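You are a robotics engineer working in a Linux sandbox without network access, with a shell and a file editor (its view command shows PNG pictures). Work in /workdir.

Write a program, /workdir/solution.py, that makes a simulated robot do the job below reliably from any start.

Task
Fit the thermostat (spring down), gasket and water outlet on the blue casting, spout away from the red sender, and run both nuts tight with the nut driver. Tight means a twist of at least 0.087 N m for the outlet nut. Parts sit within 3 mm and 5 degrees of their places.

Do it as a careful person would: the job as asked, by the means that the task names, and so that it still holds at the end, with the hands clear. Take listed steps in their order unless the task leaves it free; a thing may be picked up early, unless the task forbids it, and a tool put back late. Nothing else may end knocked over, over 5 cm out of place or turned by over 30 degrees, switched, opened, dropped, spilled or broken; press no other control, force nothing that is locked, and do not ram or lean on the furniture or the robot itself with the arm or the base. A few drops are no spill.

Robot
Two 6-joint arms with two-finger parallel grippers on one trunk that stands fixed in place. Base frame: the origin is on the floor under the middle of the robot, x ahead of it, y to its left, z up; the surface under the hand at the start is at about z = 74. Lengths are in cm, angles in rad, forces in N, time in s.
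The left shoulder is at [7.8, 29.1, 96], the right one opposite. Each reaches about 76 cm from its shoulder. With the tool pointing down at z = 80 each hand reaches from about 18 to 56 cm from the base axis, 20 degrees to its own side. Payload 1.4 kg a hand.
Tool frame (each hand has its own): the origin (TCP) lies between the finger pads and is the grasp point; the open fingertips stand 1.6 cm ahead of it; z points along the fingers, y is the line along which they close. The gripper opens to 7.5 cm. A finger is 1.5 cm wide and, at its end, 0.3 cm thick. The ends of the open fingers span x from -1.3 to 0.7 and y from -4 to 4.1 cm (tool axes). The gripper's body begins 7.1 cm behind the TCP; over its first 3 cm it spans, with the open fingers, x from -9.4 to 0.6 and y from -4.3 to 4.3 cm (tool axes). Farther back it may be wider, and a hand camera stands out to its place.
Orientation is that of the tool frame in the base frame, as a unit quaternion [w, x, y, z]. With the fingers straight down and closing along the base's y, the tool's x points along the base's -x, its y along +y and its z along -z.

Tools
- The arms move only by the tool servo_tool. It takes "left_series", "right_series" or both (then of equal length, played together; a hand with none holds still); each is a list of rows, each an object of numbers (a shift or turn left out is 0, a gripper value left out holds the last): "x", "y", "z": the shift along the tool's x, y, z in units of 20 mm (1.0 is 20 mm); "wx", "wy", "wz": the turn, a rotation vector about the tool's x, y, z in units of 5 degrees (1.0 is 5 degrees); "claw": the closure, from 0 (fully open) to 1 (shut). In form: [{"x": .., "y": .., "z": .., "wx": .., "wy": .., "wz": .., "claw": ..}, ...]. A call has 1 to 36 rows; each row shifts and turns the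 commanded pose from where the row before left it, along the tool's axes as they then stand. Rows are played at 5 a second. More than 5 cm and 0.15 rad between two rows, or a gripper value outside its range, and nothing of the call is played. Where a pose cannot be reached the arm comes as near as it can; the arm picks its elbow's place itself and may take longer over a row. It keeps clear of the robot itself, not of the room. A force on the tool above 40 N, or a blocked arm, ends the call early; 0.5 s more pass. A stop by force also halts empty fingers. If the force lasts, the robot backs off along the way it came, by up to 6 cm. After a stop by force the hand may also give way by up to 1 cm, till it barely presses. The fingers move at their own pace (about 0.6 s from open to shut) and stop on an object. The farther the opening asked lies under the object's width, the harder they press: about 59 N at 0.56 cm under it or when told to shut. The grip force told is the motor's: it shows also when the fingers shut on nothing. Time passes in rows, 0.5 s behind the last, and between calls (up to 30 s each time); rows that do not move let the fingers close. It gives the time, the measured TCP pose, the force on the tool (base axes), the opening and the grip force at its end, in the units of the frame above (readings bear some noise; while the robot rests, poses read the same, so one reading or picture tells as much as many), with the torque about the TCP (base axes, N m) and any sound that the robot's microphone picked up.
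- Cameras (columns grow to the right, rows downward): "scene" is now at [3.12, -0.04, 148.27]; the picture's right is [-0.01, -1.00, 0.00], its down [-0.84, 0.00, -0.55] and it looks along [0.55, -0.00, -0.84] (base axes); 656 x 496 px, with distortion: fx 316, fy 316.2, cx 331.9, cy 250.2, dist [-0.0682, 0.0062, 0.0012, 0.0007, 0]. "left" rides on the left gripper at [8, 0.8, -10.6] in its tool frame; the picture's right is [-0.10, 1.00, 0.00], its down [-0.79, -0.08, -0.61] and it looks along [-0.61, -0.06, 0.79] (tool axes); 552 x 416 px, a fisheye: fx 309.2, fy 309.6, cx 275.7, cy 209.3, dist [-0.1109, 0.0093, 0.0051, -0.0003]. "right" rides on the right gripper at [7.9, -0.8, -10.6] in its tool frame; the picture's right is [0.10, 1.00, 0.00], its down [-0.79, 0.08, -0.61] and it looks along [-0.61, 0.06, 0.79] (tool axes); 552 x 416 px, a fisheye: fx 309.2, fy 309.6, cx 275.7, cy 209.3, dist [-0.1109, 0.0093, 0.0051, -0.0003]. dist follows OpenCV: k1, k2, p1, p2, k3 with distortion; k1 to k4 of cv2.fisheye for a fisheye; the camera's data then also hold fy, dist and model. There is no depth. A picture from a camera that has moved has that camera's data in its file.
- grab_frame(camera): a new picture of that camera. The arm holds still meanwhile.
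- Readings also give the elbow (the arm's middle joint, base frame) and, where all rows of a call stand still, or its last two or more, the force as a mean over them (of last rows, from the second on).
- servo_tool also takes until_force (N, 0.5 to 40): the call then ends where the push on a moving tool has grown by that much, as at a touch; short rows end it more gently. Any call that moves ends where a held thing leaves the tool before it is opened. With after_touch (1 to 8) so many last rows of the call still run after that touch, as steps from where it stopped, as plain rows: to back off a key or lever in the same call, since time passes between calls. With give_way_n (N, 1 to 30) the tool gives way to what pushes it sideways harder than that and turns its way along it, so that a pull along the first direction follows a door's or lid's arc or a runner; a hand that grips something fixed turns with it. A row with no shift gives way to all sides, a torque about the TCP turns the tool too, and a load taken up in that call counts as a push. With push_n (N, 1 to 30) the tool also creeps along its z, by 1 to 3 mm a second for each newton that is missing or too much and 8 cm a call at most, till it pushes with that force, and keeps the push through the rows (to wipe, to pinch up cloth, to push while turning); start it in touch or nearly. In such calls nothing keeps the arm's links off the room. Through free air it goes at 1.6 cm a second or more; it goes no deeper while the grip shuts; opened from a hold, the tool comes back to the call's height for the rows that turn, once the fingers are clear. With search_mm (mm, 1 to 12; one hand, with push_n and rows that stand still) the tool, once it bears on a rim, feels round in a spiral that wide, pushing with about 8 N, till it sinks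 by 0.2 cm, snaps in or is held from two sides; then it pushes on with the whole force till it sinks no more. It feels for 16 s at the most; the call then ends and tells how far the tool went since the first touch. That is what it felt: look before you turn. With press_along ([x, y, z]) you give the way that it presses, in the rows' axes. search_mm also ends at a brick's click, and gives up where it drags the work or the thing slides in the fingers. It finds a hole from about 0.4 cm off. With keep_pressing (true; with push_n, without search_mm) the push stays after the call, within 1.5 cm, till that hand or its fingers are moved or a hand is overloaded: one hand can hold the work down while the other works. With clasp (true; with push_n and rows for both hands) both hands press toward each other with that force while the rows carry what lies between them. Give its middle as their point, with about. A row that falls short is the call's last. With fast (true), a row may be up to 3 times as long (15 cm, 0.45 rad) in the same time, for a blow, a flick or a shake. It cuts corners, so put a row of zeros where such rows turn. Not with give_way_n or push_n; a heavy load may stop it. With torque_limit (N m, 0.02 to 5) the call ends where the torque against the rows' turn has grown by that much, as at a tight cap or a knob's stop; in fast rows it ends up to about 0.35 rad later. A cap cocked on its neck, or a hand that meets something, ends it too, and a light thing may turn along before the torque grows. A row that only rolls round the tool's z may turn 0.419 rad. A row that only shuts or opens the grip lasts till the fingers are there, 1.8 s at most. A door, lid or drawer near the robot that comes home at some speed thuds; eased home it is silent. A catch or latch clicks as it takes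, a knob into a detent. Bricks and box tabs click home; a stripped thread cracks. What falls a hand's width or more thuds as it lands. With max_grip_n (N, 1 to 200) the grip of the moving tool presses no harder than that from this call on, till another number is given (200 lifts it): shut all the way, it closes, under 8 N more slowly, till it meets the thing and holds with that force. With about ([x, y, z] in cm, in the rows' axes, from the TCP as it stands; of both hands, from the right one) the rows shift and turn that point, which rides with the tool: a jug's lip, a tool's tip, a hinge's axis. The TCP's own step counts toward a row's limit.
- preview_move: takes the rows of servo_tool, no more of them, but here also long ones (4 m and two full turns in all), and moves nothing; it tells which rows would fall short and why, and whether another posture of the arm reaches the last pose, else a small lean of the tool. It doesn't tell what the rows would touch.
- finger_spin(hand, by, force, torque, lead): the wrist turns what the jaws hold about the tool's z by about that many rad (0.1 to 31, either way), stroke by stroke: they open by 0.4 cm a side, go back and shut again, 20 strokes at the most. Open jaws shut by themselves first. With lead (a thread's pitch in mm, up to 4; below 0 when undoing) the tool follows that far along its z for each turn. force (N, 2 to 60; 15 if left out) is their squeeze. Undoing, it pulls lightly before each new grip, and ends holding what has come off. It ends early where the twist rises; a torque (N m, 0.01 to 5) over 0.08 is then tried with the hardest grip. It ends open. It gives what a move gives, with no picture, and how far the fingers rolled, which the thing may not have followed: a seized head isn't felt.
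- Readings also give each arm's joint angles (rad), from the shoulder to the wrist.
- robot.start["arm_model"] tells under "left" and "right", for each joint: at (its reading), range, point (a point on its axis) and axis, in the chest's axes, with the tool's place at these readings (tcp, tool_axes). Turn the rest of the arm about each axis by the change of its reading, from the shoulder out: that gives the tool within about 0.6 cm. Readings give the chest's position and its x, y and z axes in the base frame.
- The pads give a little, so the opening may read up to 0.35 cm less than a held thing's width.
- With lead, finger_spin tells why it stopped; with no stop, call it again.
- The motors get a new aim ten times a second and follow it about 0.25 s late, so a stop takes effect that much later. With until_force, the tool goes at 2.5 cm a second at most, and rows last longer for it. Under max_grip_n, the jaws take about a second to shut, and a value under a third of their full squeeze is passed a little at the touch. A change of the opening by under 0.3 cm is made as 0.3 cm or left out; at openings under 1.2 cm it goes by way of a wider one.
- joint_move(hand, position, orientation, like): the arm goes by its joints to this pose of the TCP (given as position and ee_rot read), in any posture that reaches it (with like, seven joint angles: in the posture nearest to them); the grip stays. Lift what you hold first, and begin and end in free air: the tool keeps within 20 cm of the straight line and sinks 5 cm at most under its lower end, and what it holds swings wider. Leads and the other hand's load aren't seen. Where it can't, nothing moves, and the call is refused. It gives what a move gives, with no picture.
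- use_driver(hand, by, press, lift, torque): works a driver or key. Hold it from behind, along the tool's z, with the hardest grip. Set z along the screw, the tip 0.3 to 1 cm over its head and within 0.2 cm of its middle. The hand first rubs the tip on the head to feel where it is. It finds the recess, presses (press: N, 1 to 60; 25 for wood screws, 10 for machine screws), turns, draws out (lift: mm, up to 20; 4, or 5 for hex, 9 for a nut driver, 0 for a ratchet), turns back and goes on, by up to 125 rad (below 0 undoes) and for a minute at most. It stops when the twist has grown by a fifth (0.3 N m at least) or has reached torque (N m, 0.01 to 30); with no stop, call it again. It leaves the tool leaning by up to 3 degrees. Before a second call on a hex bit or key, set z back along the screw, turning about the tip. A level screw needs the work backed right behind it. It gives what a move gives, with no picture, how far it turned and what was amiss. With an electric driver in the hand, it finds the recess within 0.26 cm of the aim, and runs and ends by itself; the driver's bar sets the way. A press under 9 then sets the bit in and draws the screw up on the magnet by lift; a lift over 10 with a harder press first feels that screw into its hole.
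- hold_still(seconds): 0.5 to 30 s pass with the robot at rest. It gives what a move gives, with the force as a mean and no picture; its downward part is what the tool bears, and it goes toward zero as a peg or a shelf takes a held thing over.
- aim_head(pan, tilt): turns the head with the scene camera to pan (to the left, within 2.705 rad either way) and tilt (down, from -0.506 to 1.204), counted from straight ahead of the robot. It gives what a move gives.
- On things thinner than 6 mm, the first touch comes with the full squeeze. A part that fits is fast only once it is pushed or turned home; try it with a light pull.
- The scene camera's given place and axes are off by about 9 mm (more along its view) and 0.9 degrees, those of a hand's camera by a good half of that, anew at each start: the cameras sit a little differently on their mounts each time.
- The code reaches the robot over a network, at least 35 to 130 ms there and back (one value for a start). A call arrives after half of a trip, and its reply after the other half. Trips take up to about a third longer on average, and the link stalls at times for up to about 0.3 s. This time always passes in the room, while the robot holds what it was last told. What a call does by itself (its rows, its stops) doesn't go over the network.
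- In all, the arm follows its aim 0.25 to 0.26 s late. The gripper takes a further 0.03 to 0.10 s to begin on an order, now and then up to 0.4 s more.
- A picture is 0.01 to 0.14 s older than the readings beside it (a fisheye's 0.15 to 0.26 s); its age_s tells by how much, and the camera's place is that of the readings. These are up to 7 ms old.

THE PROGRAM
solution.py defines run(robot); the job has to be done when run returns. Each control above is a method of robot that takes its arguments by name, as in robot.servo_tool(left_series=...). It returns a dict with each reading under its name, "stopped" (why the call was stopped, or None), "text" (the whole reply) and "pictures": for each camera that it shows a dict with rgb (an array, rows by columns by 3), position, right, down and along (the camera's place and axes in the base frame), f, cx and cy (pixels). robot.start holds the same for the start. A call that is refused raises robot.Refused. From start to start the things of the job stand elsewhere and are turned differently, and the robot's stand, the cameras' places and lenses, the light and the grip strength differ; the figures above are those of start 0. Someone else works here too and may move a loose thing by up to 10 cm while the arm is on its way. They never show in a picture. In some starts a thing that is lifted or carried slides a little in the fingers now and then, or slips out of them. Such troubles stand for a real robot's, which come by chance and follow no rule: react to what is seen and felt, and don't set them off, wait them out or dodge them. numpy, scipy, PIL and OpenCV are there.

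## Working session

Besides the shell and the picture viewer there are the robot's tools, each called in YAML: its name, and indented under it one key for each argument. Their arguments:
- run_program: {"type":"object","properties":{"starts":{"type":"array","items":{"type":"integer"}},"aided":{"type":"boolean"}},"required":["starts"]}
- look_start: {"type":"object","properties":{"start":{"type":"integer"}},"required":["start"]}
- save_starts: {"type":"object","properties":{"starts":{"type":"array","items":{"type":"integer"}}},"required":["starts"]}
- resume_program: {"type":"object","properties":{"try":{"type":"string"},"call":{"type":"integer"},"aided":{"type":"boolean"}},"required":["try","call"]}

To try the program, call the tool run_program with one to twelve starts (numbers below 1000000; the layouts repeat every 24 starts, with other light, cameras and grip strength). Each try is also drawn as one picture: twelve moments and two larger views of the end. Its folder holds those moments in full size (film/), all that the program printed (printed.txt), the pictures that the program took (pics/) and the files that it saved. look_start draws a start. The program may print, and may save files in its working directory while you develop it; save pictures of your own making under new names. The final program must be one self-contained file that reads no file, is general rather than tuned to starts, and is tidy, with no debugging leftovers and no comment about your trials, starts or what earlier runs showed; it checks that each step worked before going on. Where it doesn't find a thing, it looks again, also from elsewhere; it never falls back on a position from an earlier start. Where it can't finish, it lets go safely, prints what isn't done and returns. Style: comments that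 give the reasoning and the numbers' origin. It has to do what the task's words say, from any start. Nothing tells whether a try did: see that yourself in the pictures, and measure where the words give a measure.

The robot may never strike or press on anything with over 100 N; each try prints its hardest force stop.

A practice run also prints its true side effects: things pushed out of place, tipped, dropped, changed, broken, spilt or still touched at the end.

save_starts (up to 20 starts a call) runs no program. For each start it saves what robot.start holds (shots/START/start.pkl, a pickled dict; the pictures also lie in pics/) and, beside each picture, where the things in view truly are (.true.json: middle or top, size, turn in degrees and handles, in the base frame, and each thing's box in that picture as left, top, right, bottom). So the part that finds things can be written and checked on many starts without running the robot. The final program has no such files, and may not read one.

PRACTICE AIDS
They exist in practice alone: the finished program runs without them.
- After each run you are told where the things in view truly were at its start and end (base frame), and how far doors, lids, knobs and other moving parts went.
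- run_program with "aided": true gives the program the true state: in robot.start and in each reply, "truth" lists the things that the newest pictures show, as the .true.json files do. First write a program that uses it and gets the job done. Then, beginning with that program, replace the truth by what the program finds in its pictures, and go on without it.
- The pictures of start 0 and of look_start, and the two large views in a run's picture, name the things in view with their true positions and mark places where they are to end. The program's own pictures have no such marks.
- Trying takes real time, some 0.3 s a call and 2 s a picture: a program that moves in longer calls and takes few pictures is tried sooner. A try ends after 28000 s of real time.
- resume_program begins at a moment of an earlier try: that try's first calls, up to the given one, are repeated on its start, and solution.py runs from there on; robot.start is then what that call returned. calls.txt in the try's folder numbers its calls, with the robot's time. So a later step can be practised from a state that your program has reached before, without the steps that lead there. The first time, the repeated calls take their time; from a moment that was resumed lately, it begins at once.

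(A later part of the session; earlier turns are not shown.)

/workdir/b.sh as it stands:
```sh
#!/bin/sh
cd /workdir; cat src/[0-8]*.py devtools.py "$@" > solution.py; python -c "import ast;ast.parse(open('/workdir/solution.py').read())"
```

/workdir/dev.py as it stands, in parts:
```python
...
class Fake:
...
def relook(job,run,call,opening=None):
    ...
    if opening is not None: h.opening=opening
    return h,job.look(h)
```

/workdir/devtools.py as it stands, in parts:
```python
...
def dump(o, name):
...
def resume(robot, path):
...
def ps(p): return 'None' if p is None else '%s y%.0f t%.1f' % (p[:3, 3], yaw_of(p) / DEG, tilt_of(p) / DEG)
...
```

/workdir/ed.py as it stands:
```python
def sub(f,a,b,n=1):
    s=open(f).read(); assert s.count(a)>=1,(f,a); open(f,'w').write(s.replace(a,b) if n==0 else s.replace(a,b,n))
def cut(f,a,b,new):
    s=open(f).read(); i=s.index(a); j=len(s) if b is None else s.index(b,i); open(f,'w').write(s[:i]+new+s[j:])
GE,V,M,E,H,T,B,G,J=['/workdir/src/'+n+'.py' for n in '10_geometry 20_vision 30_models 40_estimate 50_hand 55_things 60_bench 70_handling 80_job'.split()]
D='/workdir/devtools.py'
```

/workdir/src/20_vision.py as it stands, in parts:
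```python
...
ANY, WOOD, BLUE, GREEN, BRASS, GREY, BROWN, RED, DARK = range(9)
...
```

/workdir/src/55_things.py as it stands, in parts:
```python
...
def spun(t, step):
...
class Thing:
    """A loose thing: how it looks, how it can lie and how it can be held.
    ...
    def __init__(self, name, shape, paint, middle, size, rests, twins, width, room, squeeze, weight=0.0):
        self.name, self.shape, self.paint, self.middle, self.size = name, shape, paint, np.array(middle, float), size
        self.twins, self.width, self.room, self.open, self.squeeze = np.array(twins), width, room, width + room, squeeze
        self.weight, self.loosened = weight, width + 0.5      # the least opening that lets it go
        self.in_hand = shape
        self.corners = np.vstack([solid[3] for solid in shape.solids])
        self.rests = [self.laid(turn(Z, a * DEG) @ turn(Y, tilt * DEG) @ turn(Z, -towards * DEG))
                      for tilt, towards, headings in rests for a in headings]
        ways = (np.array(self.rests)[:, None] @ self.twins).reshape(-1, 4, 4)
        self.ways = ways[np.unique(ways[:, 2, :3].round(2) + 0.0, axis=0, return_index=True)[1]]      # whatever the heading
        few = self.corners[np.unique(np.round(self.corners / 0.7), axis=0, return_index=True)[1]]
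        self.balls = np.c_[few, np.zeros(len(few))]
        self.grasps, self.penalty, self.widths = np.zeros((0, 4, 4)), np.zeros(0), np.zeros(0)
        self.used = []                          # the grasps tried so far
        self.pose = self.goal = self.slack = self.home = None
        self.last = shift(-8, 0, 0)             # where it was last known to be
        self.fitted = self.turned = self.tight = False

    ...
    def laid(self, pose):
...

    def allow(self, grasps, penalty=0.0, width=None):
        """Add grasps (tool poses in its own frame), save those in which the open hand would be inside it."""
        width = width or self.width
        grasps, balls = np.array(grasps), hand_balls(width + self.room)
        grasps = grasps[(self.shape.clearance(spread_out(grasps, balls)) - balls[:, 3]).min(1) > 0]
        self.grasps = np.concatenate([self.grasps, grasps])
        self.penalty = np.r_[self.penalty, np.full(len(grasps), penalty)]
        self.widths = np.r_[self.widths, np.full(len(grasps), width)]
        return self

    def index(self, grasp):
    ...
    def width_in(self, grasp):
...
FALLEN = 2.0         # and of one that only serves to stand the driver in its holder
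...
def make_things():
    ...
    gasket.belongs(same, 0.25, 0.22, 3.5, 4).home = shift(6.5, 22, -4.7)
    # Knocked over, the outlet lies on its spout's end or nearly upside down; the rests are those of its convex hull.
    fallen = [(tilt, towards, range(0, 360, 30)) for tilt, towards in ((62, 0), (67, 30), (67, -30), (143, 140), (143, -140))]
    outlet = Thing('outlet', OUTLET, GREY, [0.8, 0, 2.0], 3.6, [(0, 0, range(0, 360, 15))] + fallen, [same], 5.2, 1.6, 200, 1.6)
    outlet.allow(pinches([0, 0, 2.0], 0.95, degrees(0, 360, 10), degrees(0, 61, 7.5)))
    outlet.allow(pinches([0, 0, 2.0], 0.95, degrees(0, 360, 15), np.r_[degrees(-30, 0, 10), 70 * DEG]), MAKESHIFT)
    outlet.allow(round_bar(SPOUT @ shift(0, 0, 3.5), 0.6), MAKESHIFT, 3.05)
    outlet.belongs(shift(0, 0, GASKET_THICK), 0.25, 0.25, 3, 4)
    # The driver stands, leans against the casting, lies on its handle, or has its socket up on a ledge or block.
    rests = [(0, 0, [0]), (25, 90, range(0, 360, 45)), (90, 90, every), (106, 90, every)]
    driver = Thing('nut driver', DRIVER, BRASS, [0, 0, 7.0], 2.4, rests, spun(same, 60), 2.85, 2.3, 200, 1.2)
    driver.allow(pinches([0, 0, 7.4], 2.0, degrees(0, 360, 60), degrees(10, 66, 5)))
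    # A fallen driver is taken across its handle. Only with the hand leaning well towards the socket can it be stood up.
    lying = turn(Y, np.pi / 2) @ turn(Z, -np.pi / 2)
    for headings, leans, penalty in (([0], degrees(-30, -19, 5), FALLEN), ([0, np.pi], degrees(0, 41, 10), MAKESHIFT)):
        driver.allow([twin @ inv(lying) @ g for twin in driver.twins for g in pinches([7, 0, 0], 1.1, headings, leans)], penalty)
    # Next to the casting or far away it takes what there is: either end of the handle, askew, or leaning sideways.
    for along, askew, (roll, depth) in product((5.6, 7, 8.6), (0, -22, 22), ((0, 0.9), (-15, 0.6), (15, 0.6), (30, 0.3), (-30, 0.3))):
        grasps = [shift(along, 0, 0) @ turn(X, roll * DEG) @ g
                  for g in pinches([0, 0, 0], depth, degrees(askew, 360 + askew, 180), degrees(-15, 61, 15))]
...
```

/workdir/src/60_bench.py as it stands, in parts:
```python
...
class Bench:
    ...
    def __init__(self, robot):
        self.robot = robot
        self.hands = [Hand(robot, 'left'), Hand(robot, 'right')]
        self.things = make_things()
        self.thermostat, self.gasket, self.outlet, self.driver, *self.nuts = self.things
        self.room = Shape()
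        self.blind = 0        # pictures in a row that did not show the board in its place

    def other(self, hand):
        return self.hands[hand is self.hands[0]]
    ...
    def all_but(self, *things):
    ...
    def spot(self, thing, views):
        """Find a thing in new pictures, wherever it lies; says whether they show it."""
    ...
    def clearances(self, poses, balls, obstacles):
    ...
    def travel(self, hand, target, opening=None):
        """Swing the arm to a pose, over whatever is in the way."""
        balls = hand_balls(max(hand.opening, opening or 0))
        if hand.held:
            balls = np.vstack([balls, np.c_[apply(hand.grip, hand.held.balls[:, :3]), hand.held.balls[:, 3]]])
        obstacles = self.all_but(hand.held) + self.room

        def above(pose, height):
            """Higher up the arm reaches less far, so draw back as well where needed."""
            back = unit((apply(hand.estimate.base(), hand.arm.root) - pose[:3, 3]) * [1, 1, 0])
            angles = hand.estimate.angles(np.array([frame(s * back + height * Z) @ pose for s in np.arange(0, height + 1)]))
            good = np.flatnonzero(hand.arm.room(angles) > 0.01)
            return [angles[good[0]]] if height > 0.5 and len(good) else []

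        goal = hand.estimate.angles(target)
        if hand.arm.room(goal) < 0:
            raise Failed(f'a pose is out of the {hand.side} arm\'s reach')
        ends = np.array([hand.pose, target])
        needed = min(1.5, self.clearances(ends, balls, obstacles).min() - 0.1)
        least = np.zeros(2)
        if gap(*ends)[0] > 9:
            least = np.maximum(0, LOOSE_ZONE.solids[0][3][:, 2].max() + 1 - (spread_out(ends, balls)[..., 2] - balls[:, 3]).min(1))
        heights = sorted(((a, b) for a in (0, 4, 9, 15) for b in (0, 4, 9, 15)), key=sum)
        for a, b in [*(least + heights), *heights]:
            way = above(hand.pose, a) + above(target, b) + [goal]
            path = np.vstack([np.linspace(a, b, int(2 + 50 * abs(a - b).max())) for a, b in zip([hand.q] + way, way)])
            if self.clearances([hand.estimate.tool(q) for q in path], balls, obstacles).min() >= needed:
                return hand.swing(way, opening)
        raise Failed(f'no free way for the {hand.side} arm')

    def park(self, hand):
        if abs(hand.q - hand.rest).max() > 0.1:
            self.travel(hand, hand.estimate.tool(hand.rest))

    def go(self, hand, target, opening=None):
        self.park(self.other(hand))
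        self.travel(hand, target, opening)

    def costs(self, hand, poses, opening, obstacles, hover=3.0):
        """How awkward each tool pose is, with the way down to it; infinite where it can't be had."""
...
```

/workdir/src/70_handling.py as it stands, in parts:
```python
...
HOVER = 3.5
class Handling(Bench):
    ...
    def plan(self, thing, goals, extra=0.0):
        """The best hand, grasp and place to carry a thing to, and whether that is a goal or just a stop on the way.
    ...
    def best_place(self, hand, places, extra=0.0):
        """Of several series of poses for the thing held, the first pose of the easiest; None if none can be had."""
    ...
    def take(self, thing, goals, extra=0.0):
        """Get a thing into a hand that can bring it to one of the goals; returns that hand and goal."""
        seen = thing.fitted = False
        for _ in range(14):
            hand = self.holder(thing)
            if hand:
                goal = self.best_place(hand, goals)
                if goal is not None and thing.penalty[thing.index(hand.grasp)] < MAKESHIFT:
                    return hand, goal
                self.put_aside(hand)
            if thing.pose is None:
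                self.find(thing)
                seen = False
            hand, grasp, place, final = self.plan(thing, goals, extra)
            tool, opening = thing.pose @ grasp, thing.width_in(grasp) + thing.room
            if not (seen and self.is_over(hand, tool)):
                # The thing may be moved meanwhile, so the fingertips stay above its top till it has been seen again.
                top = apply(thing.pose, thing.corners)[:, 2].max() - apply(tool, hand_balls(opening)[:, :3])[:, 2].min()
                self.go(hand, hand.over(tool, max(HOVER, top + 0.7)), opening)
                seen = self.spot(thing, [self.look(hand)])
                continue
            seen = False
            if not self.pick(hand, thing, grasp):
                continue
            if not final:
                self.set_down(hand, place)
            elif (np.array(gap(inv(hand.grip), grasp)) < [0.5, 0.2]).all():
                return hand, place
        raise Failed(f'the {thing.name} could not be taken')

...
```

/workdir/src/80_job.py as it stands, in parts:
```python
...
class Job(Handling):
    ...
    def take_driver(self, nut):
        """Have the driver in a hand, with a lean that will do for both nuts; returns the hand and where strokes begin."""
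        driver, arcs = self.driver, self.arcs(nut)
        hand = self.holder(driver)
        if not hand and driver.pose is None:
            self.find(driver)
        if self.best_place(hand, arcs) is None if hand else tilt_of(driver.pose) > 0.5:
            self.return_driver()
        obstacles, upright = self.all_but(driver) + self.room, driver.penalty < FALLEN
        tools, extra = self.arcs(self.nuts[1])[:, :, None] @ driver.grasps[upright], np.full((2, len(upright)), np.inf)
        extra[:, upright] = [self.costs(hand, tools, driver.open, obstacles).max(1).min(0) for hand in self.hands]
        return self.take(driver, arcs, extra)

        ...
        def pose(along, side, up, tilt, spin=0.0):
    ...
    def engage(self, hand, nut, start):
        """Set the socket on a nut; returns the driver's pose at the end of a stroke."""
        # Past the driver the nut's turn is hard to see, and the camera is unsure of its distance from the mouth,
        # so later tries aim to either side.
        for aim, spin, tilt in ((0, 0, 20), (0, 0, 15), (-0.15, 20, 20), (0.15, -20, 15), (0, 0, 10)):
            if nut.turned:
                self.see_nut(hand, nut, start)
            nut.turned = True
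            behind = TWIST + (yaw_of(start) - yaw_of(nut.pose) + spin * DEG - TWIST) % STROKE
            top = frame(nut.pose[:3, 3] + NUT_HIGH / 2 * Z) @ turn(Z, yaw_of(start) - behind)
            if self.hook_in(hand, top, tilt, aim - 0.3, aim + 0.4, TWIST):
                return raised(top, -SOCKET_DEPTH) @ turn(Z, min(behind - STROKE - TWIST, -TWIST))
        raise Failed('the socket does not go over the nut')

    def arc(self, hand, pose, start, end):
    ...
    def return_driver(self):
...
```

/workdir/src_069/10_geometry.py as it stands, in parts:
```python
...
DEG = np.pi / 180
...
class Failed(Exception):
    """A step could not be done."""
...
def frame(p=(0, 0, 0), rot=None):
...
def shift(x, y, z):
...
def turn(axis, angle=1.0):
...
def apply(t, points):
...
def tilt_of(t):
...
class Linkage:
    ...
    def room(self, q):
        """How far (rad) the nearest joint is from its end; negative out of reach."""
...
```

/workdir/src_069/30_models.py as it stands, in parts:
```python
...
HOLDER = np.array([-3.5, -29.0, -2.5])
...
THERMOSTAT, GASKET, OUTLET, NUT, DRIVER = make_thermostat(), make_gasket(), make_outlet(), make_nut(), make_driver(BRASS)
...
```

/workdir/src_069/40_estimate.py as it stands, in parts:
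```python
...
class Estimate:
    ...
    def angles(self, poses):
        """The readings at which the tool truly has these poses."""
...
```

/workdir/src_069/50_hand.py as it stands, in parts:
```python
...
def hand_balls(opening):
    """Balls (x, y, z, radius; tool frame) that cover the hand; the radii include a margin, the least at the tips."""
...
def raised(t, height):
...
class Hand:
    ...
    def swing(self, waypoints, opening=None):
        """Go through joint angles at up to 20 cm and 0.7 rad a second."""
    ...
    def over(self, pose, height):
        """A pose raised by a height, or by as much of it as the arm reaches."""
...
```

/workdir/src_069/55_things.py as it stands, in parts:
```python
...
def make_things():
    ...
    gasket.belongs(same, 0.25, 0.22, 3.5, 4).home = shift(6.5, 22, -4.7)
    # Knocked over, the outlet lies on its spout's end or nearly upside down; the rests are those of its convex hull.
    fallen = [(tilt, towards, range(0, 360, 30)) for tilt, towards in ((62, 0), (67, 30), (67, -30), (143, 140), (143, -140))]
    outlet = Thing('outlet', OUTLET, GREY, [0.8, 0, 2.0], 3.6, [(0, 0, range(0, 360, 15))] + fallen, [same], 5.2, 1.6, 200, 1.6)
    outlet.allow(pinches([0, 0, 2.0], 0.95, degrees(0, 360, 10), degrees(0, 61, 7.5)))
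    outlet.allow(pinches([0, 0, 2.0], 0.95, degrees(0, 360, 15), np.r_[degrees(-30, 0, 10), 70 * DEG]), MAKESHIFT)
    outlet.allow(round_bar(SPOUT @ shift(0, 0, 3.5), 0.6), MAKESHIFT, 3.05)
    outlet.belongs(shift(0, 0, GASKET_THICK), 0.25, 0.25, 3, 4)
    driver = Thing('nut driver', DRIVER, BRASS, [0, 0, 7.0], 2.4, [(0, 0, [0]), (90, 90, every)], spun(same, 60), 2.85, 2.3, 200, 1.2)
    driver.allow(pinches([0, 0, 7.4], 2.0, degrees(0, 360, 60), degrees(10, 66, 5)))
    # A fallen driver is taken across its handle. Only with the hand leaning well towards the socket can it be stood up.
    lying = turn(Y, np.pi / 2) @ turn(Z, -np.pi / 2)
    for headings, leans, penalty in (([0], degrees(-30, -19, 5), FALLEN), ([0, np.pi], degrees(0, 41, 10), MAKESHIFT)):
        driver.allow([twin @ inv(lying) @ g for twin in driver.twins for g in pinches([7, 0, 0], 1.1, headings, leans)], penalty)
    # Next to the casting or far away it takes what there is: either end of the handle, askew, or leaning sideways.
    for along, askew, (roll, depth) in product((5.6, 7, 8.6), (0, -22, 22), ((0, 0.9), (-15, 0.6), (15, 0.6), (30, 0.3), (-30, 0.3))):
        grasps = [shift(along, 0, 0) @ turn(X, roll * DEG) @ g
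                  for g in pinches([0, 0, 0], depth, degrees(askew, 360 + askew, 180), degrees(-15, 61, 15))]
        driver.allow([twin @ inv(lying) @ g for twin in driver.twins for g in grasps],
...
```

```bash
cd /workdir && cat devtools.py; for r in 202 211 200; do echo == $r; ls runs/070_start$r | head -30 | tr '\n' ' '; grep -v "TEXT\|look jump" runs/070_start$r/log.txt | grep -n -m3 -B6 "no free way" | cut -c1-220 | head -24; done
```

```text
# ---------------------------------------------------------------- DEV
import pickle, os, time
np.set_printoptions(precision=2, suppress=True, linewidth=170)
class Spy:
    def __init__(s, robot): s._r = robot; s.calls = 0; s.start = robot.start; s.truth = robot.start.get('truth'); s.Refused = robot.Refused; s.t = 0; s.tq = None
    def __getattr__(s, n):
        if n.startswith('_'): raise AttributeError(n)
        f = getattr(s._r, n)
        def g(**k):
            r = f(**k); s.calls += 1
            if 'pictures' in r and r['pictures'] and r.get('truth'): s.truth = r['truth']
            s.t = r.get('time_s', s.t)
            if s.tq is not None and n == 'servo_tool': s.tq.append(r)
            if r.get('stopped'): log(f'[{s.calls}] STOPPED', r['stopped'])
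            tail = r.get('text', '').split('head pan, tilt')[-1].split(']', 1)[-1].strip() if 'head pan, tilt' in r.get('text', '') else ''
            if n == 'servo_tool' and tail and 'mean' not in tail: log(f'[{s.calls}] TEXT', tail[:200])
            return r
        return g
class _P(pickle.Pickler):
    def persistent_id(s, o): return 'robot' if isinstance(o, Spy) else None
    def reducer_override(s, o):
        if isinstance(o, type) and o.__name__ in _MINE: return (eval, ('__import__("builtins")._cls["%s"]' % o.__name__,))
        return NotImplemented
_MINE = ('Hand', 'Bench', 'Thing', 'Shape', 'Estimate', 'Linkage', 'View', 'Fit', 'Job', 'Handling')
import builtins
builtins._cls = globals()
def dump(o, name):
    for h in getattr(o[0], 'hands', []): h.lens.rgb = np.broadcast_to(np.uint8(0), h.lens.rgb.shape)
    with open(name, 'wb') as f: _P(f).dump(o)
def undump(name, robot=None):
    class U(pickle.Unpickler):
        def persistent_load(s, p): return robot
    return U(open(name, 'rb')).load()
def checkpoint(b, name):
    dump((b, b.robot.calls, getattr(b.robot, 'origin', None)), f'ck_{name}.pkl')
def resume(robot, path):
    b, robot.calls, robot.origin = undump(path, robot)
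    for t, n in zip(b.things, make_things()):
        n.pose, n.fitted, n.tight = t.pose, t.fitted, t.tight; n.turned = getattr(t, 'turned', False); n.last = getattr(t, 'last', n.last); t.__dict__.update(n.__dict__)
    for h in b.hands:
        for k, v in dict(taken=h.pose, width=h.opening, puzzled=0).items(): h.__dict__.setdefault(k, v)
    return b
def true(robot, name):
    return [(np.array(t['centre']) - robot.origin, t['yaw'], t['tilt']) for t in robot.truth if t['name'].endswith(name)]
def overlay(robot, v, items, name, centre=None, r=70):
    sc = 2 if centre is None else max(2, int(300 / r))
    im = cv2.resize((255 * (v.rgb[..., ::-1] / 255.) ** .75).astype(np.uint8), None, fx=sc, fy=sc, interpolation=cv2.INTER_CUBIC)
    for shape, t, others in items:
        e = v.edges_of(shape, t, others)
        if not len(e): continue
        uv, n = v.normals(e, t); o, s = v.steps(uv, n, e[:, 16], 2); ok = (s * np.exp(-.5 * (o / .7) ** 2)).max(1) > 0.2
        for u, k in zip(uv, ok): cv2.circle(im, tuple(int(a) for a in ((u + .5) * sc - .5) * 8), int(8 * max(.6, sc / 5)), (0, 255, 0) if k else (0, 0, 255), -1, cv2.LINE_AA, 3)
    if centre is not None:
        c = (v.pixels(centre) * sc).astype(int); r = int(r * sc); im = cv2.copyMakeBorder(im, r, r, r, r, 0); c = np.clip(c, 0, np.array(im.shape[1::-1]) - 2 * r); im = im[c[1]:c[1] + 2 * r, c[0]:c[0] + 2 * r]
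    cv2.imwrite(f'o_{robot.calls:03d}_{name}.png', im[::-1, ::-1] if v.fisheye else im)
def log(*a):
    with open('log.txt', 'a') as f: print(*a, file=f)
def truth_of(robot, t):
    if not robot.truth or getattr(robot, 'origin', None) is None: return ''
    n = {'thermostat': 'wax thermostat', 'outlet': 'water outlet', 'nut': 'outlet nut', 'nut driver': 'driver'}.get(t.name, t.name)
    c = true(robot, n)
    if not c: return ' true ?'
    if t.pose is not None: c = [min(c, key=lambda k: np.linalg.norm(k[0] - t.pose[:3, 3]))]
    return ' true ' + ' '.join('%s y%d t%d' % (k[0].round(1), wrap((k[1] + 90) * DEG) / DEG, k[2]) for k in c)
def ps(p): return 'None' if p is None else '%s y%.0f t%.1f' % (p[:3, 3], yaw_of(p) / DEG, tilt_of(p) / DEG)
_last = {}
def hook(cls, name, after=None, before=None):
    f = getattr(cls, name)
    def g(self, *a, **k):
        if before: before(self, *a, **k)
        t0 = time.process_time(); r = f(self, *a, **k); _last['cpu_' + name] = _last.get('cpu_' + name, 0) + time.process_time() - t0
        if after: after(self, r, *a, **k)
        return r
    setattr(cls, name, g)
def instrument():
    global locate
    loc = locate
    def locate(*a, **k):
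        f = loc(*a, **k); _last['fits'] = _last.get('fits', []) + [f]; return f
    def L(s, *a): log('[%d]' % s.robot.calls, *a)
    def looked(s, v, h):
        _last['view'] = v; _last['fits'] = []
        g = [t for t in s.robot.truth or [] if 'parts board' in t['name']]
        if not v.fit or v.fit.share < .6: L(s, '  POOR LOOK', h.side, v.fit and '%.2f %d' % (v.fit.share, v.fit.count))
        elif np.linalg.norm(h.pose[:3, 3] - _last['p'][:3, 3]) > .25: L(s, '  look jump', h.side, h.pose[:3, 3] - _last['p'][:3, 3], '%.2f' % v.fit.share)
    hook(Bench, 'look', looked, lambda s, h: _last.update(p=h.pose))
    def pic(s, t, tag):
        if t.pose is not None: overlay(s.robot, _last['view'], [(t.shape, t.pose, s.all_but(t))], tag + '_' + t.name.replace(' ', ''), t.pose[:3, 3], 40 if t.name == 'nut' else 140)
    def spotted(s, r, t, vs):
        L(s, ' spot', t.name, ps(t.pose), truth_of(s.robot, t))
        if len(vs) == 1: pic(s, t, 'spot')
    hook(Bench, 'spot', spotted)
    hook(Bench, 'find', None, lambda s, t: L(s, ' FIND', t.name))
    def planned(s, r, t, *a, **k):
        h, g, p, fin = r; T = t.pose @ g; i = abs(t.grasps - g).sum((1, 2)).argmin()
        L(s, ' plan', t.name, h.side, 'pen %.1f lean %.0f' % (t.penalty[i], np.arccos(-T[2, 2]) / DEG), 'q', (h.estimate.angles(T) / DEG).round(), '->', (h.estimate.angles(p @ g) / DEG).round(), 'goal' if fin else 'STOP ' + ps(p))
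    hook(Handling, 'plan', planned)
    hook(Handling, 'pick', lambda s, r, h, t, g: L(s, ' pick', t.name, r, h.opening))
    def seen(s, r, h, *a):
        s.loose(); L(s, '  held', ps(r), 'm', *['%.2f' % m for m in [f.merit for f in _last['fits'][:2]] + sorted(f.merit for f in _last['fits'][2:])[-1:]], 'dg', (inv(_last['g']) @ h.grip)[:3, 3], 'F', h.force, truth_of(s.robot, h.held)); pic(s, h.held, 'held')
    sh = Handling.see_held
    def see_held(s, h, *a):
        _last.update(g=h.grip)
        try: return sh(s, h, *a)
        finally:
            if h.held: seen(s, h.load, h)
    Handling.see_held = see_held
    hook(Handling, 'rub', lambda s, r, h, p, rad, f: L(s, ' rubbed', rad, f, ps(h.load)))
    hook(Handling, 'lift', lambda s, r, h, z: h.held is s.driver and L(s, ' lifted', ps(h.load), 'F', h.force))
    hook(Job, 'see_nut', lambda s, r, h, n, st: (L(s, ' see_nut', ps(n.pose), truth_of(s.robot, n)), pic(s, n, 'see')))
    hook(Job, 'hook_in', lambda s, r, *a: L(s, ' hook_in', r))
    c = Job.check
    def check(s, h, t):
        try: c(s, h, t)
        finally: f = (_last['fits'] or [Fit(np.eye(4), 0, 0, 0, 0, 0)])[-1]; L(s, ' check', t.name, ps(f.pose), 'm %.2f' % f.merit, truth_of(s.robot, t)); pic(s, t, 'check')
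    Job.check = check
    d = Job.drive
    def drive(s, h, end):
        s.robot.tq = []
        try: d(s, h, end)
        finally: L(s, ' drive', len(s.robot.tq), np.array([r[h.side + '_torque'][2] for r in s.robot.tq])[np.r_[0:4, -8:0] if len(s.robot.tq) > 8 else slice(None)], 'open', *np.percentile([r[h.side + '_opening'] for r in s.robot.tq], [0, 50, 100])); s.robot.tq = None
    Job.drive = drive
    def failed(s, *a): Exception.__init__(s, *a); log('  FAIL', *a)
    Failed.__init__ = failed
    hook(Bench, 'travel'); hook(Bench, 'costs')
import sys, traceback
def dev_run(robot, ck=None, first=0, last=99, prep=None):
    robot = Spy(robot); instrument(); t0 = time.time()
    if ck: job = resume(robot, ck)
    else:
        job = Job(robot); job.find_board()
        g = [t for t in robot.truth or [] if 'gasket' in t['name']]
        robot.origin = np.r_[np.array(g[0]['centre'][:2]) - [6.5, 22], 81] if g else None
        job.survey()
    name = ''
    try:
        if prep: prep(job)
        for i, (name, step) in list(enumerate(job.steps()[1:]))[first:last]:
            checkpoint(job, str(i)); log('==', i, name, 'call', robot.calls, 't=%.0f' % robot.t, 'real %.0f' % (time.time() - t0))
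            job.attempt(step)
        checkpoint(job, 'end')
        for h in job.hands * (last > 8): job.park(h)
        print('DONE')
    except Exception as e:
        log(traceback.format_exc()); print('FAILED', name, repr(e))
    log('real %.0f cpu %.0f' % (time.time() - t0, time.process_time()), {k: round(v) for k, v in _last.items() if k.startswith('cpu')})
    return job
== 202
calls.txt ck_0.pkl ck_1.pkl ck_2.pkl ck_3.pkl ck_4.pkl ck_5.pkl film film.png log.txt o_020_spot_thermostat.png o_030_held_thermostat.png o_032_held_thermostat.png o_034_held_thermostat.png o_038_held_thermostat.png o_043_held_thermostat.png o_047_check_thermostat.png o_049_spot_gasket.png o_059_held_gasket.png o_061_held_gasket.png o_063_held_gasket.png o_068_held_gasket.png o_073_check_gasket.png o_076_spot_outlet.png o_086_held_outlet.png o_088_held_outlet.png o_090_held_outlet.png o_094_held_outlet.png o_098_check_outlet.png o_101_spot_nut.png 79-[288]  spot nut driver [ 4.38  3.83 -3.81] y-103 t96.3  true [ 8.4  2.9 -3.2] y-6 t103
80-[290]  spot nut driver [ 4.13  3.92 -2.63] y-109 t101.8  true [ 8.4  2.9 -3.2] y-6 t103
81-[290]  plan nut driver left pen 4.7 lean 44 q [-11.  55. -11. -83. -26.  24.] -> [-28.  53.  -2. -35. -51. -71.] STOP [-16.     2.    -5.36] y165 t90.0
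82-[292]   POOR LOOK left 0.54 338
83-[292]  spot nut driver [ 3.84  4.14 -2.1 ] y-102 t102.9  true [ 8.4  2.9 -3.2] y-6 t103
84-[292]  plan nut driver left pen 4.9 lean 41 q [-14.  56. -16. -73. -26.  -6.] -> [-49.  31.  40. -71.  51. 108.] STOP [-16.     2.    -5.36] y-15 t90.0
85:  FAIL no free way for the left arm
86-[295]  plan nut driver left pen 4.9 lean 41 q [-14.  56. -16. -73. -26.  -5.] -> [-49.  31.  40. -71.  51. 108.] STOP [-16.     2.    -5.36] y-15 t90.0
87:  FAIL no free way for the left arm
88-[298]  plan nut driver left pen 4.9 lean 41 q [-14.  56. -16. -73. -26.  -5.] -> [-49.  31.  39. -71.  51. 108.] STOP [-16.     2.    -5.36] y-15 t90.0
89:  FAIL no free way for the left arm
== 211
calls.txt ck_0.pkl ck_1.pkl ck_2.pkl ck_3.pkl ck_4.pkl ck_5.pkl film film.png log.txt o_020_spot_thermostat.png o_030_held_thermostat.png o_032_held_thermostat.png o_034_held_thermostat.png o_038_held_thermostat.png o_043_held_thermostat.png o_047_check_thermostat.png o_049_spot_gasket.png o_059_held_gasket.png o_061_held_gasket.png o_063_held_gasket.png o_068_held_gasket.png o_074_check_gasket.png o_077_spot_outlet.png o_087_held_outlet.png o_089_held_outlet.png o_091_held_outlet.png o_098_spot_outlet.png o_101_spot_outlet.png o_111_held_outlet.png 98-[316]  FIND nut driver
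99-[318]  spot nut driver [ 3.07  4.22 -3.79] y-92 t95.8  true [ 7.3  4.3 -3. ] y-13 t105
100-[320]  spot nut driver [ 2.63  2.91 -3.88] y-85 t92.6  true [ 7.3  4.3 -3. ] y-13 t105
101-[320]  plan nut driver left pen 5.3 lean 27 q [-11.  67. -38. -46. -19.  47.] -> [-39.  60. -22. -19. -22. -43.] STOP [-16.     2.    -5.36] y165 t90.0
102-[322]  spot nut driver [ 3.15  5.65 -3.94] y-104 t92.1  true [ 7.3  4.3 -3. ] y-13 t105
103-[322]  plan nut driver left pen 4.9 lean 37 q [-13.  60. -24. -61. -24. -11.] -> [-35.  50.  -4. -28. -35. -93.] STOP [-16.     2.    -5.36] y165 t90.0
104:  FAIL no free way for the left arm
105-[325]  plan nut driver left pen 4.9 lean 37 q [-13.  60. -24. -62. -24. -11.] -> [-35.  50.  -4. -28. -35. -93.] STOP [-16.     2.    -5.36] y165 t90.0
106:  FAIL no free way for the left arm
107-[328]  plan nut driver left pen 4.9 lean 37 q [-13.  60. -24. -62. -24. -11.] -> [-35.  50.  -4. -28. -35. -93.] STOP [-16.     2.    -5.36] y165 t90.0
108:  FAIL no free way for the left arm
== 200
calls.txt ck_0.pkl ck_1.pkl ck_2.pkl ck_3.pkl ck_4.pkl ck_5.pkl film film.png log.txt o_020_spot_thermostat.png o_030_held_thermostat.png o_032_held_thermostat.png o_034_held_thermostat.png o_038_held_thermostat.png o_043_held_thermostat.png o_047_check_thermostat.png o_049_spot_gasket.png o_059_held_gasket.png o_061_held_gasket.png o_063_held_gasket.png o_068_held_gasket.png o_073_check_gasket.png o_078_spot_outlet.png o_082_spot_outlet.png o_092_held_outlet.png o_094_held_outlet.png o_096_held_outlet.png o_098_held_outlet.png o_105_spot_outlet.png 193-[363]  FIND nut driver
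194-[365]  spot nut driver None  true [-2.1  3.8  2.1] y31 t26
195-[367]  spot nut driver None  true [-2.1  3.8  2.1] y31 t26
196-[369]  spot nut driver [-0.72  4.36 -3.86] y-111 t90.0  true [-2.1  3.8  2.1] y31 t26
197-[371]  spot nut driver None  true [-2.1  3.8  2.1] y31 t26
198-[371]  plan nut driver left pen 5.7 lean 49 q [-11.  57. -16. -74. -43.  -7.] -> [-38.  63. -24. -13. -43. -88.] STOP [-16.     2.    -5.36] y165 t90.0
199:  FAIL no free way for the left arm
200-[373]  plan nut driver left pen 5.7 lean 49 q [-11.  57. -16. -74. -43.  -7.] -> [-38.  63. -24. -13. -43. -88.] STOP [-16.     2.    -5.36] y165 t90.0
201:  FAIL no free way for the left arm
202-[375]  plan nut driver left pen 5.7 lean 49 q [-11.  57. -16. -74. -43.  -7.] -> [-38.  63. -24. -13. -43. -88.] STOP [-16.     2.    -5.36] y165 t90.0
203:  FAIL no free way for the left arm
```

```bash
cd /workdir && cat t_d.py | head -40; grep -n "grab_frame" runs/070_start202/calls.txt | sed -n '60,90p' | cut -c1-100 | tail -12; sed -n 1,135p src/30_models.py | grep -n "def \|^[A-Z_]* =" | head -60
```

```text
from dev import *
class Bk(Bench):
    def __init__(s):
        s.things=make_things(); s.hands=[]; s.thermostat,s.gasket,s.outlet,s.driver,*s.nuts=s.things
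        for t in s.things:
            if t is not s.driver: t.pose,t.fitted=t.goal,True
def view_of(b,run,call,origin,opening):
    side,d=pic_of(run,call); v=View(d)
    st=json.load(open(f'{run}/pics/000_{side}.json'))
    mount=frame([8,0.8 if side=='left' else -0.8,-10.6],Rotation.from_matrix(np.c_[[-.1 if side=='left' else .1,1,0],[-.79,-.08 if side=='left' else .08,-.61],[-.61,-.06 if side=='left' else .06,.79]]).as_matrix())
    v.screen=(make_fingers(opening)+PALM).placed(inv(mount))
    v.pose=shift(*-np.array(origin))@v.told
    c=v.cast(BARE_WOOD[~CASTING.hides(BARE_WOOD,v.eye)])
    tip=(v.pose@inv(mount))[:3,3]
    rates=np.stack([unscrew(frame(tip)@screw(1e-4*d)@frame(-tip))*1e4 for d in np.eye(6)],1)
    f=locate(b.scenery(),np.eye(4),[v],rates@covariance([.5]*3+[.05]*3)@rates.T,draws=30)
    v.pose=inv(f.pose)@v.pose; v.fit=f
    return v
if __name__=='__main__':
    b=Bk(); run='runs/069_start146'; vs={}
    for call,op in ((279,7.5),(281,7.5),(283,5.15),(285,5.15),(302,5.0),(305,5.15),(307,5.15)):
        vs[call]=view_of(b,run,call,(49.5,2.0,81.0),op); print(call,vs[call].fit.share,vs[call].fit.count)
    pickle.dump({k:v.__dict__ for k,v in vs.items()},open('d146.pkl','wb')) if 0 else None
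    ims=[]
    flip=about([0,0,6.95],turn(Y,np.pi))
    for call,v in vs.items():
        b.driver.pose=None if call==279 else b.driver.pose
        if call==279: b.driver.last=shift(0,4.6,3)
        ok=b.spot(b.driver,[v]); p=b.driver.pose
        if ok:
            o=b.all_but(b.driver)
            r=[fit_edges(DRIVER,g,[v],spread(g,.3,.04,.01,.1),o,widest=4) for g in (p,p@flip)]
            print(call,p[:3,3],p[:3,2],[(round(f.merit,2),round(f.share,2),f.count) for f in r])
            ims.append(paint_on(v,[(DRIVER,p),(b.scenery(),np.eye(4))],sc=1))
        else: print(call,'none'); ims.append(paint_on(v,[(b.scenery(),np.eye(4))],sc=1))
    mont(ims,'m.png',4,0.9,labels=[str(k) for k in vs])
8:FACE = 74 - TABLE          # the face's height in the base frame: the table is at about 74
11:HOLDER = np.array([-3.5, -29.0, -2.5])
12:SEAT = -0.2
13:SPOUT = shift(0.8, 0, 3.55) @ turn(Y, 1.08)       # in the outlet's frame; z runs along it
14:NUT_STARTED = STUD_TOP + NUT_HIGH / 2 - 0.11      # a nut sinks 0.11 cm onto the stud's chamfer before the thread takes it
15:NUT_TIGHT = GASKET_THICK + FLANGE_THICK + NUT_HIGH / 2
18:def lozenge(z):
22:def lozenge_line(z):
27:def pillow(x, y, low, high, r):
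33:def make_board():
47:def make_casting(bare):
61:def make_thermostat():
69:def make_gasket():
84:def make_outlet():
94:def make_nut():
100:def make_driver(paint):
109:FINGER_Z = np.array([1.6, 0.6, -0.4, -1.4, -2.4, -3.4, -4.4, -5.4, -6.2])
110:FINGER_THICK = np.array([0.28, 0.4, 0.56, 0.75, 1.16, 1.57, 1.99, 2.4, 2.49])
111:FINGER_BACK = np.array([-0.75, -1.43, -2.23, -2.86, -3.5, -4.17, -4.88, -6.1, -8.0])
114:def make_fingers(opening):
128:def make_palm():
134:PALM = make_palm()
135:BARE_WOOD = box(np.arange(-7, 19), np.arange(-32, 33, 2), [BOARD_TOP + 0.05])
```

```bash
cd /workdir && sed -n 285,300p runs/070_start202/calls.txt | cut -c1-160; cat > t_w.py <<'E'
from dev import *
run,calls=sys.argv[1],[int(c) for c in sys.argv[2:]]
class Sp(Spy):
    def __init__(s): s.calls=0
fake=Fake(run)
ck=sorted(glob.glob(run+'/ck_*.pkl'))[-1]
job=resume(fake,ck)
for n in job.nuts: print(n.fitted)
job.driver.fitted=False
for h in job.hands: h.held=None
vs=[]
for c in calls:
    h,v=relook(job,run,c,5.15 if c==calls[-1] else 7.5)
    h,v=relook(job,run,c,5.15 if c==calls[-1] else 7.5)
    ok=job.spot(job.driver,[v]); print(c,ok,ps(job.driver.pose),v.fit.share)
dump((job,0,None),'w.pkl')
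tops=spun(frame(HOLDER),10)
hand,grasp,place,final=job.plan(job.driver,np.stack([tops,raised(tops,-3)],1))
thing=job.driver
tool,opening=thing.pose@grasp,thing.width_in(grasp)+thing.room
top=apply(thing.pose,thing.corners)[:,2].max()-apply(tool,hand_balls(opening)[:,:3])[:,2].min()
target=hand.over(tool,max(HOVER,top+.7))
print(hand.side,hand.q/DEG,hand.estimate.angles(target)/DEG,hand.pose[:3,3],target[:3,3],tool[:3,3],top)
balls=hand_balls(opening); ob=job.all_but()+job.room
print(job.clearances([hand.pose,target],balls,ob))
path=np.linspace(hand.q,hand.estimate.angles(target),20)
print(job.clearances([hand.estimate.tool(q) for q in path],balls,ob))
hand.swing=lambda w,o: print('swing',np.array(w)/DEG)
job.travel(hand,target,opening)
E
python t_w.py runs/070_start202 288 290 292
```

```text
285 763.4 s joint_move
286 764.1 s joint_move
287 767.0 s servo_tool
288 767.0 s grab_frame
289 769.8 s servo_tool
290 769.8 s grab_frame
291 778.3 s servo_tool
292 778.4 s grab_frame
293 785.3 s joint_move
294 787.7 s servo_tool
295 788.4 s joint_move
296 792.7 s joint_move
297 795.3 s servo_tool
298 796.0 s joint_move
299 800.2 s joint_move
300 802.6 s servo_tool
True
True
288 True [ 3.51  4.17 -1.78] y-111 t103.4 0.7757324159143442
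290 True [ 3.67  4.25 -1.79] y-111 t103.5 0.7325103900807194Traceback (most recent call last):
  File "/workdir/t_w.py", line 14, in <module>
    h,v=relook(job,run,c,5.15 if c==calls[-1] else 7.5)
        ~~~~~~^^^^^^^^^^^^^^^^^^^^^^^^^^^^^^^^^^^^^^^^^
  File "/workdir/dev.py", line 51, in relook
    return h,job.look(h)
             ~~~~~~~~^^^
  File "/workdir/src/60_bench.py", line 99, in look
    raise Failed('the board is not where it was')
dev.Failed: the board is not where it was
```

```bash
cd /workdir && cat > t_w.py <<'E'
from dev import *
cases={'202':([-11,55,-11,-83,-26,24],[-14,56,-16,-73,-26,-6],(3.84,4.14,-2.1,-102,103)),
       '211':([-11,67,-38,-46,-19,47],[-13,60,-24,-61,-24,-11],(3.15,5.65,-3.94,-104,92))}
for k,(q1,q2,(x,y,z,yaw,tilt)) in cases.items():
    run='runs/070_start'+k
    job=resume(Fake(run),sorted(glob.glob(run+'/ck_*.pkl'))[-1])
    thing=job.driver; thing.fitted=False
    thing.pose=shift(x,y,z)@turn(Z,0)@turn(Y,tilt*DEG)
    for h in job.hands: h.held=None
    hand=job.hands[0]; hand.opening=opening=5.15
    def hov(q):
        tool=hand.estimate.tool(np.array(q)*DEG)
        top=apply(thing.pose,thing.corners)[:,2].max()-apply(tool,hand_balls(opening)[:,:3])[:,2].min()
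        return hand.over(tool,max(HOVER,top+.7)),tool
    a,ta=hov(q1); target,tool=hov(q2)
    hand.q=hand.estimate.angles(a)
    print(hand.side,hand.q/DEG,hand.estimate.angles(target)/DEG,hand.pose[:3,3],target[:3,3],tool[:3,3])
    balls=hand_balls(opening); ob=job.all_but()+job.room
    print(job.clearances([hand.pose,target],balls,ob))
    path=np.linspace(hand.q,hand.estimate.angles(target),20)
    print(job.clearances([hand.estimate.tool(q) for q in path],balls,ob))
    hand.swing=lambda w,o: print('swing',np.array(w)/DEG)
    for name,f in (('travel',lambda: job.travel(hand,target,opening)),('park',lambda: job.park(hand))):
        try: f()
        except Failed as e: print(name,e)
    print(hand.arm.limits/DEG)
E
python t_w.py; grep -v "TEXT\|look jump" runs/070_start202/log.txt | sed -n '86,130p' | cut -c1-200 | head -30
```

```text
left [-10.99  50.16 -12.83 -76.32 -26.01  23.99] [-13.98  51.37 -18.66 -65.71 -26.01  -6.01] [9.61 3.67 2.39] [8.3  3.08 1.84] [ 8.3   3.08 -2.82]
[1.01 0.11]
[ 1.01  0.81  0.66  0.47  0.33  0.17  0.02  0.01 -0.04 -0.1  -0.16 -0.13 -0.06  0.    0.01  0.03  0.04  0.06  0.08  0.11]
travel no free way for the left arm
swing [[-10.97  46.08 -17.11 -67.96 -26.02  23.97]
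 [ 31.67  -0.78  15.38 -14.6   -0.    -3.03]]
[[-173.    148.  ]
 [ -88.    118.  ]
 [ -59.06   85.  ]
 [-178.     -2.  ]
 [ -88.     88.  ]
 [-118.    118.  ]]
left [-11.    63.98 -41.07 -39.91 -19.    47.  ] [-13.    56.14 -26.62 -54.52 -24.   -11.  ] [8.05 4.25 0.72] [7.72 4.89 0.45] [ 7.72  4.89 -3.74]
[0.77 0.75]
[0.77 0.76 0.75 0.75 0.68 0.61 0.31 0.31 0.32 0.29 0.39 0.54 0.43 0.38 0.41 0.46 0.51 0.58 0.65 0.75]
swing [[-12.87  51.93 -53.29 -23.58 -24.06 -11.13]
 [-13.    56.14 -26.62 -54.52 -24.   -11.  ]]
swing [[-11.    62.51 -52.32 -27.19 -19.    47.  ]
 [ 31.66  -0.78  15.39 -14.61   0.    -3.02]]
[[-173.    148.  ]
 [ -88.    118.  ]
 [ -59.05   85.  ]
 [-178.     -2.  ]
 [ -88.     88.  ]
 [-118.    118.  ]]
[295]  plan nut driver left pen 4.9 lean 41 q [-14.  56. -16. -73. -26.  -5.] -> [-49.  31.  40. -71.  51. 108.] STOP [-16.     2.    -5.36] y-15 t90.0
  FAIL no free way for the left arm
[298]  plan nut driver left pen 4.9 lean 41 q [-14.  56. -16. -73. -26.  -5.] -> [-49.  31.  39. -71.  51. 108.] STOP [-16.     2.    -5.36] y-15 t90.0
  FAIL no free way for the left arm
[301]  plan nut driver left pen 4.9 lean 41 q [-14.  56. -16. -73. -26.  -5.] -> [-49.  31.  39. -71.  51. 108.] STOP [-16.     2.    -5.36] y-15 t90.0
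  FAIL no free way for the left arm
[303]  plan nut driver left pen 4.9 lean 41 q [-14.  56. -16. -73. -26.  -5.] -> [-49.  31.  39. -71.  51. 108.] STOP [-16.     2.    -5.36] y-15 t90.0
  FAIL no free way for the left arm
[305]  plan nut driver left pen 4.9 lean 41 q [-14.  56. -16. -73. -26.  -5.] -> [-49.  31.  39. -71.  51. 108.] STOP [-16.     2.    -5.36] y-15 t90.0
  FAIL no free way for the left arm
[307]  plan nut driver left pen 4.9 lean 41 q [-14.  56. -16. -73. -26.  -5.] -> [-49.  31.  39. -71.  51. 108.] STOP [-16.     2.    -5.36] y-15 t90.0
  FAIL no free way for the left arm
[309]  plan nut driver left pen 4.9 lean 41 q [-14.  56. -16. -73. -26.  -5.] -> [-49.  31.  39. -71.  51. 108.] STOP [-16.     2.    -5.36] y-15 t90.0
  FAIL no free way for the left arm
[311]  plan nut driver left pen 4.9 lean 41 q [-14.  56. -16. -73. -26.  -5.] -> [-49.  31.  39. -71.  51. 108.] STOP [-16.     2.    -5.36] y-15 t90.0
  FAIL no free way for the left arm
[313]  plan nut driver left pen 4.9 lean 41 q [-14.  56. -16. -73. -26.  -5.] -> [-49.  31.  39. -71.  51. 108.] STOP [-16.     2.    -5.36] y-15 t90.0
  FAIL no free way for the left arm
[315]  plan nut driver left pen 4.9 lean 41 q [-14.  56. -16. -73. -26.  -5.] -> [-49.  31.  39. -71.  51. 108.] STOP [-16.     2.    -5.36] y-15 t90.0
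  FAIL no free way for the left arm
[317]  plan nut driver left pen 4.9 lean 41 q [-14.  56. -16. -73. -26.  -5.] -> [-49.  31.  39. -71.  51. 108.] STOP [-16.     2.    -5.36] y-15 t90.0
  FAIL no free way for the left arm
[319]  plan nut driver left pen 4.9 lean 41 q [-14.  56. -16. -73. -26.  -5.] -> [-49.  31.  39. -71.  51. 108.] STOP [-16.     2.    -5.36] y-15 t90.0
  FAIL no free way for the left arm
[321]  plan nut driver left pen 4.9 lean 41 q [-14.  56. -16. -73. -26.  -5.] -> [-49.  31.  39. -71.  51. 108.] STOP [-16.     2.    -5.36] y-15 t90.0
  FAIL no free way for the left arm
[323]  plan nut driver left pen 4.9 lean 41 q [-14.  56. -16. -73. -26.  -5.] -> [-49.  31.  39. -71.  51. 108.] STOP [-16.     2.    -5.36] y-15 t90.0
  FAIL no free way for the left arm
  FAIL no free way for the left arm
Traceback (most recent call last):
```

```bash
cd /workdir && cat > e1.py <<'E'
from ed import *
sub(B,"""        heights = sorted(((a, b) for a in (0, 4, 9, 15) for b in (0, 4, 9, 15)), key=sum)
        for a, b in [*(least + heights), *heights]:
            way = above(hand.pose, a) + above(target, b) + [goal]
            path = np.vstack([np.linspace(a, b, int(2 + 50 * abs(a - b).max())) for a, b in zip([hand.q] + way, way)])
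            if self.clearances([hand.estimate.tool(q) for q in path], balls, obstacles).min() >= needed:
                return hand.swing(way, opening)
        raise Failed(f'no free way for the {hand.side} arm')
""","""        heights = sorted(((a, b) for a in (0, 4, 9, 15) for b in (0, 4, 9, 15)), key=sum)

        def ways():
            for a, b in [*(least + heights), *heights]:
                yield above(hand.pose, a) + above(target, b), needed
            # In a tight corner, going up is no help: try detours at random, and pass closer.
            for size in np.linspace(0, 0.3, 200):
                yield [q + self.dice.normal(0, size, 6) for q in (hand.q, goal)], min(needed, 0.6)

        for detour, margin in ways():
            way = detour + [goal]
            if hand.arm.room(np.array(way)).min() >= 0:
                path = np.vstack([np.linspace(a, b, int(2 + 50 * abs(a - b).max())) for a, b in zip([hand.q] + way, way)])
                if self.clearances([hand.estimate.tool(q) for q in path], balls, obstacles).min() >= margin:
                    return hand.swing(way, opening)
        raise Failed(f'no free way for the {hand.side} arm')
""")
sub(B,"""        self.blind = 0        # pictures in a row that did not show the board in its place
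""","""        self.blind = 0        # pictures in a row that did not show the board in its place
        self.dice = np.random.default_rng(0)
""")
sub(G,"""                self.go(hand, hand.over(tool, max(HOVER, top + 0.7)), opening)
""","""                try:
                    self.go(hand, hand.over(tool, max(HOVER, top + 0.7)), opening)
                except Failed:
                    thing.used += [grasp] * 3
                    raise
""")
sub(J,"""        if self.best_place(hand, arcs) is None if hand else tilt_of(driver.pose) > 0.5:
            self.return_driver()
""","""        if hand:
            awry = driver.penalty[driver.index(hand.grasp)] >= FALLEN or self.best_place(hand, arcs) is None
        else:
            awry = tilt_of(driver.pose) > 0.5
        if awry:      # the holder stands it up to be taken anew
            self.return_driver()
""")
sub(J,"""        raise Failed('the socket does not go over the nut')
""","""        # It may sit badly in the hand, so the next try takes it anew.
        self.return_driver()
        raise Failed('the socket does not go over the nut')
""")
sub(T,"""        self.rests = [self.laid(turn(Z, a * DEG) @ turn(Y, tilt * DEG) @ turn(Z, -towards * DEG))
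                      for tilt, towards, headings in rests for a in headings]
""","""        self.rests = self.resting(rests)
""")
sub(T,"""    def allow(self, grasps""","""    def resting(self, rests):
        return [self.laid(turn(Z, a * DEG) @ turn(Y, tilt * DEG) @ turn(Z, -towards * DEG))
                for tilt, towards, headings in rests for a in headings]

    def allow(self, grasps""")
sub(T,"""    # The driver stands, leans against the casting, lies on its handle, or has its socket up on a ledge or block.
    rests = [(0, 0, [0]), (25, 90, range(0, 360, 45)), (90, 90, every), (106, 90, every)]
    driver = Thing('nut driver', DRIVER, BRASS, [0, 0, 7.0], 2.4, rests, spun(same, 60), 2.85, 2.3, 200, 1.2)
""","""    driver = Thing('nut driver', DRIVER, BRASS, [0, 0, 7.0], 2.4, [(0, 0, [0]), (90, 90, every)], spun(same, 60), 2.85, 2.3, 200, 1.2)
    # It may also be found leaning against the casting, or with its socket up on a ledge or block.
    driver.rests += driver.resting([(25, 90, range(0, 360, 45)), (106, 90, every)])
""")
E
python e1.py && sed -i "s/for k, v in dict(taken/b.__dict__.setdefault('dice', np.random.default_rng(0))\n        for k, v in dict(taken/" devtools.py && time python t_w.py | grep -v "^ \[-\|^\[\[-"; grep -n "dice\|default_rng" src/*.py
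```

```text
left [-10.99  50.16 -12.83 -76.32 -26.01  23.99] [-13.98  51.37 -18.66 -65.71 -26.01  -6.01] [9.61 3.67 2.39] [8.3  3.08 1.84] [ 8.3   3.08 -2.82]
[1.01 0.11]
[ 1.01  0.81  0.66  0.47  0.33  0.17  0.02  0.01 -0.04 -0.1  -0.16 -0.13 -0.06  0.    0.01  0.03  0.04  0.06  0.08  0.11]
swing [[-11.17  49.65 -12.08 -76.53 -25.87  23.88]
swing [[-10.97  46.08 -17.11 -67.96 -26.02  23.97]
 [ 31.67  -0.78  15.38 -14.6   -0.    -3.03]]
 [ -88.    118.  ]
 [ -59.06   85.  ]
 [ -88.     88.  ]
left [-11.    63.98 -41.07 -39.91 -19.    47.  ] [-13.    56.14 -26.62 -54.52 -24.   -11.  ] [8.05 4.25 0.72] [7.72 4.89 0.45] [ 7.72  4.89 -3.74]
[0.77 0.75]
[0.77 0.76 0.75 0.75 0.68 0.61 0.31 0.31 0.32 0.29 0.39 0.54 0.43 0.38 0.41 0.46 0.51 0.58 0.65 0.75]
swing [[-12.87  51.93 -53.29 -23.58 -24.06 -11.13]
swing [[-11.    62.51 -52.32 -27.19 -19.    47.  ]
 [ 31.66  -0.78  15.39 -14.61   0.    -3.02]]
 [ -88.    118.  ]
 [ -59.05   85.  ]
 [ -88.     88.  ]
src/20_vision.py:385:    dice = np.random.default_rng(0)
src/20_vision.py:388:        z = np.vstack([z, z[dice.integers(len(z), size=1500)] + spread * dice.normal(size=(1500, 6))])
src/20_vision.py:417:    starts += list(np.random.default_rng(1).multivariate_normal(np.zeros(6), prior, draws))
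src/60_bench.py:22:        self.dice = np.random.default_rng(0)
src/60_bench.py:236:                yield [q + self.dice.normal(0, size, 6) for q in (hand.q, goal)], min(needed, 0.6)
real	0m10.737s
user	0m11.883s
sys	0m0.365s
```

```bash
cd /workdir && ./b.sh x_drop.py && awk 'length>135 {print FILENAME": "FNR": "length}' src/*.py
```

```text
src/20_vision.py: 195: 139
src/55_things.py: 160: 137
src/80_job.py: 176: 137
```

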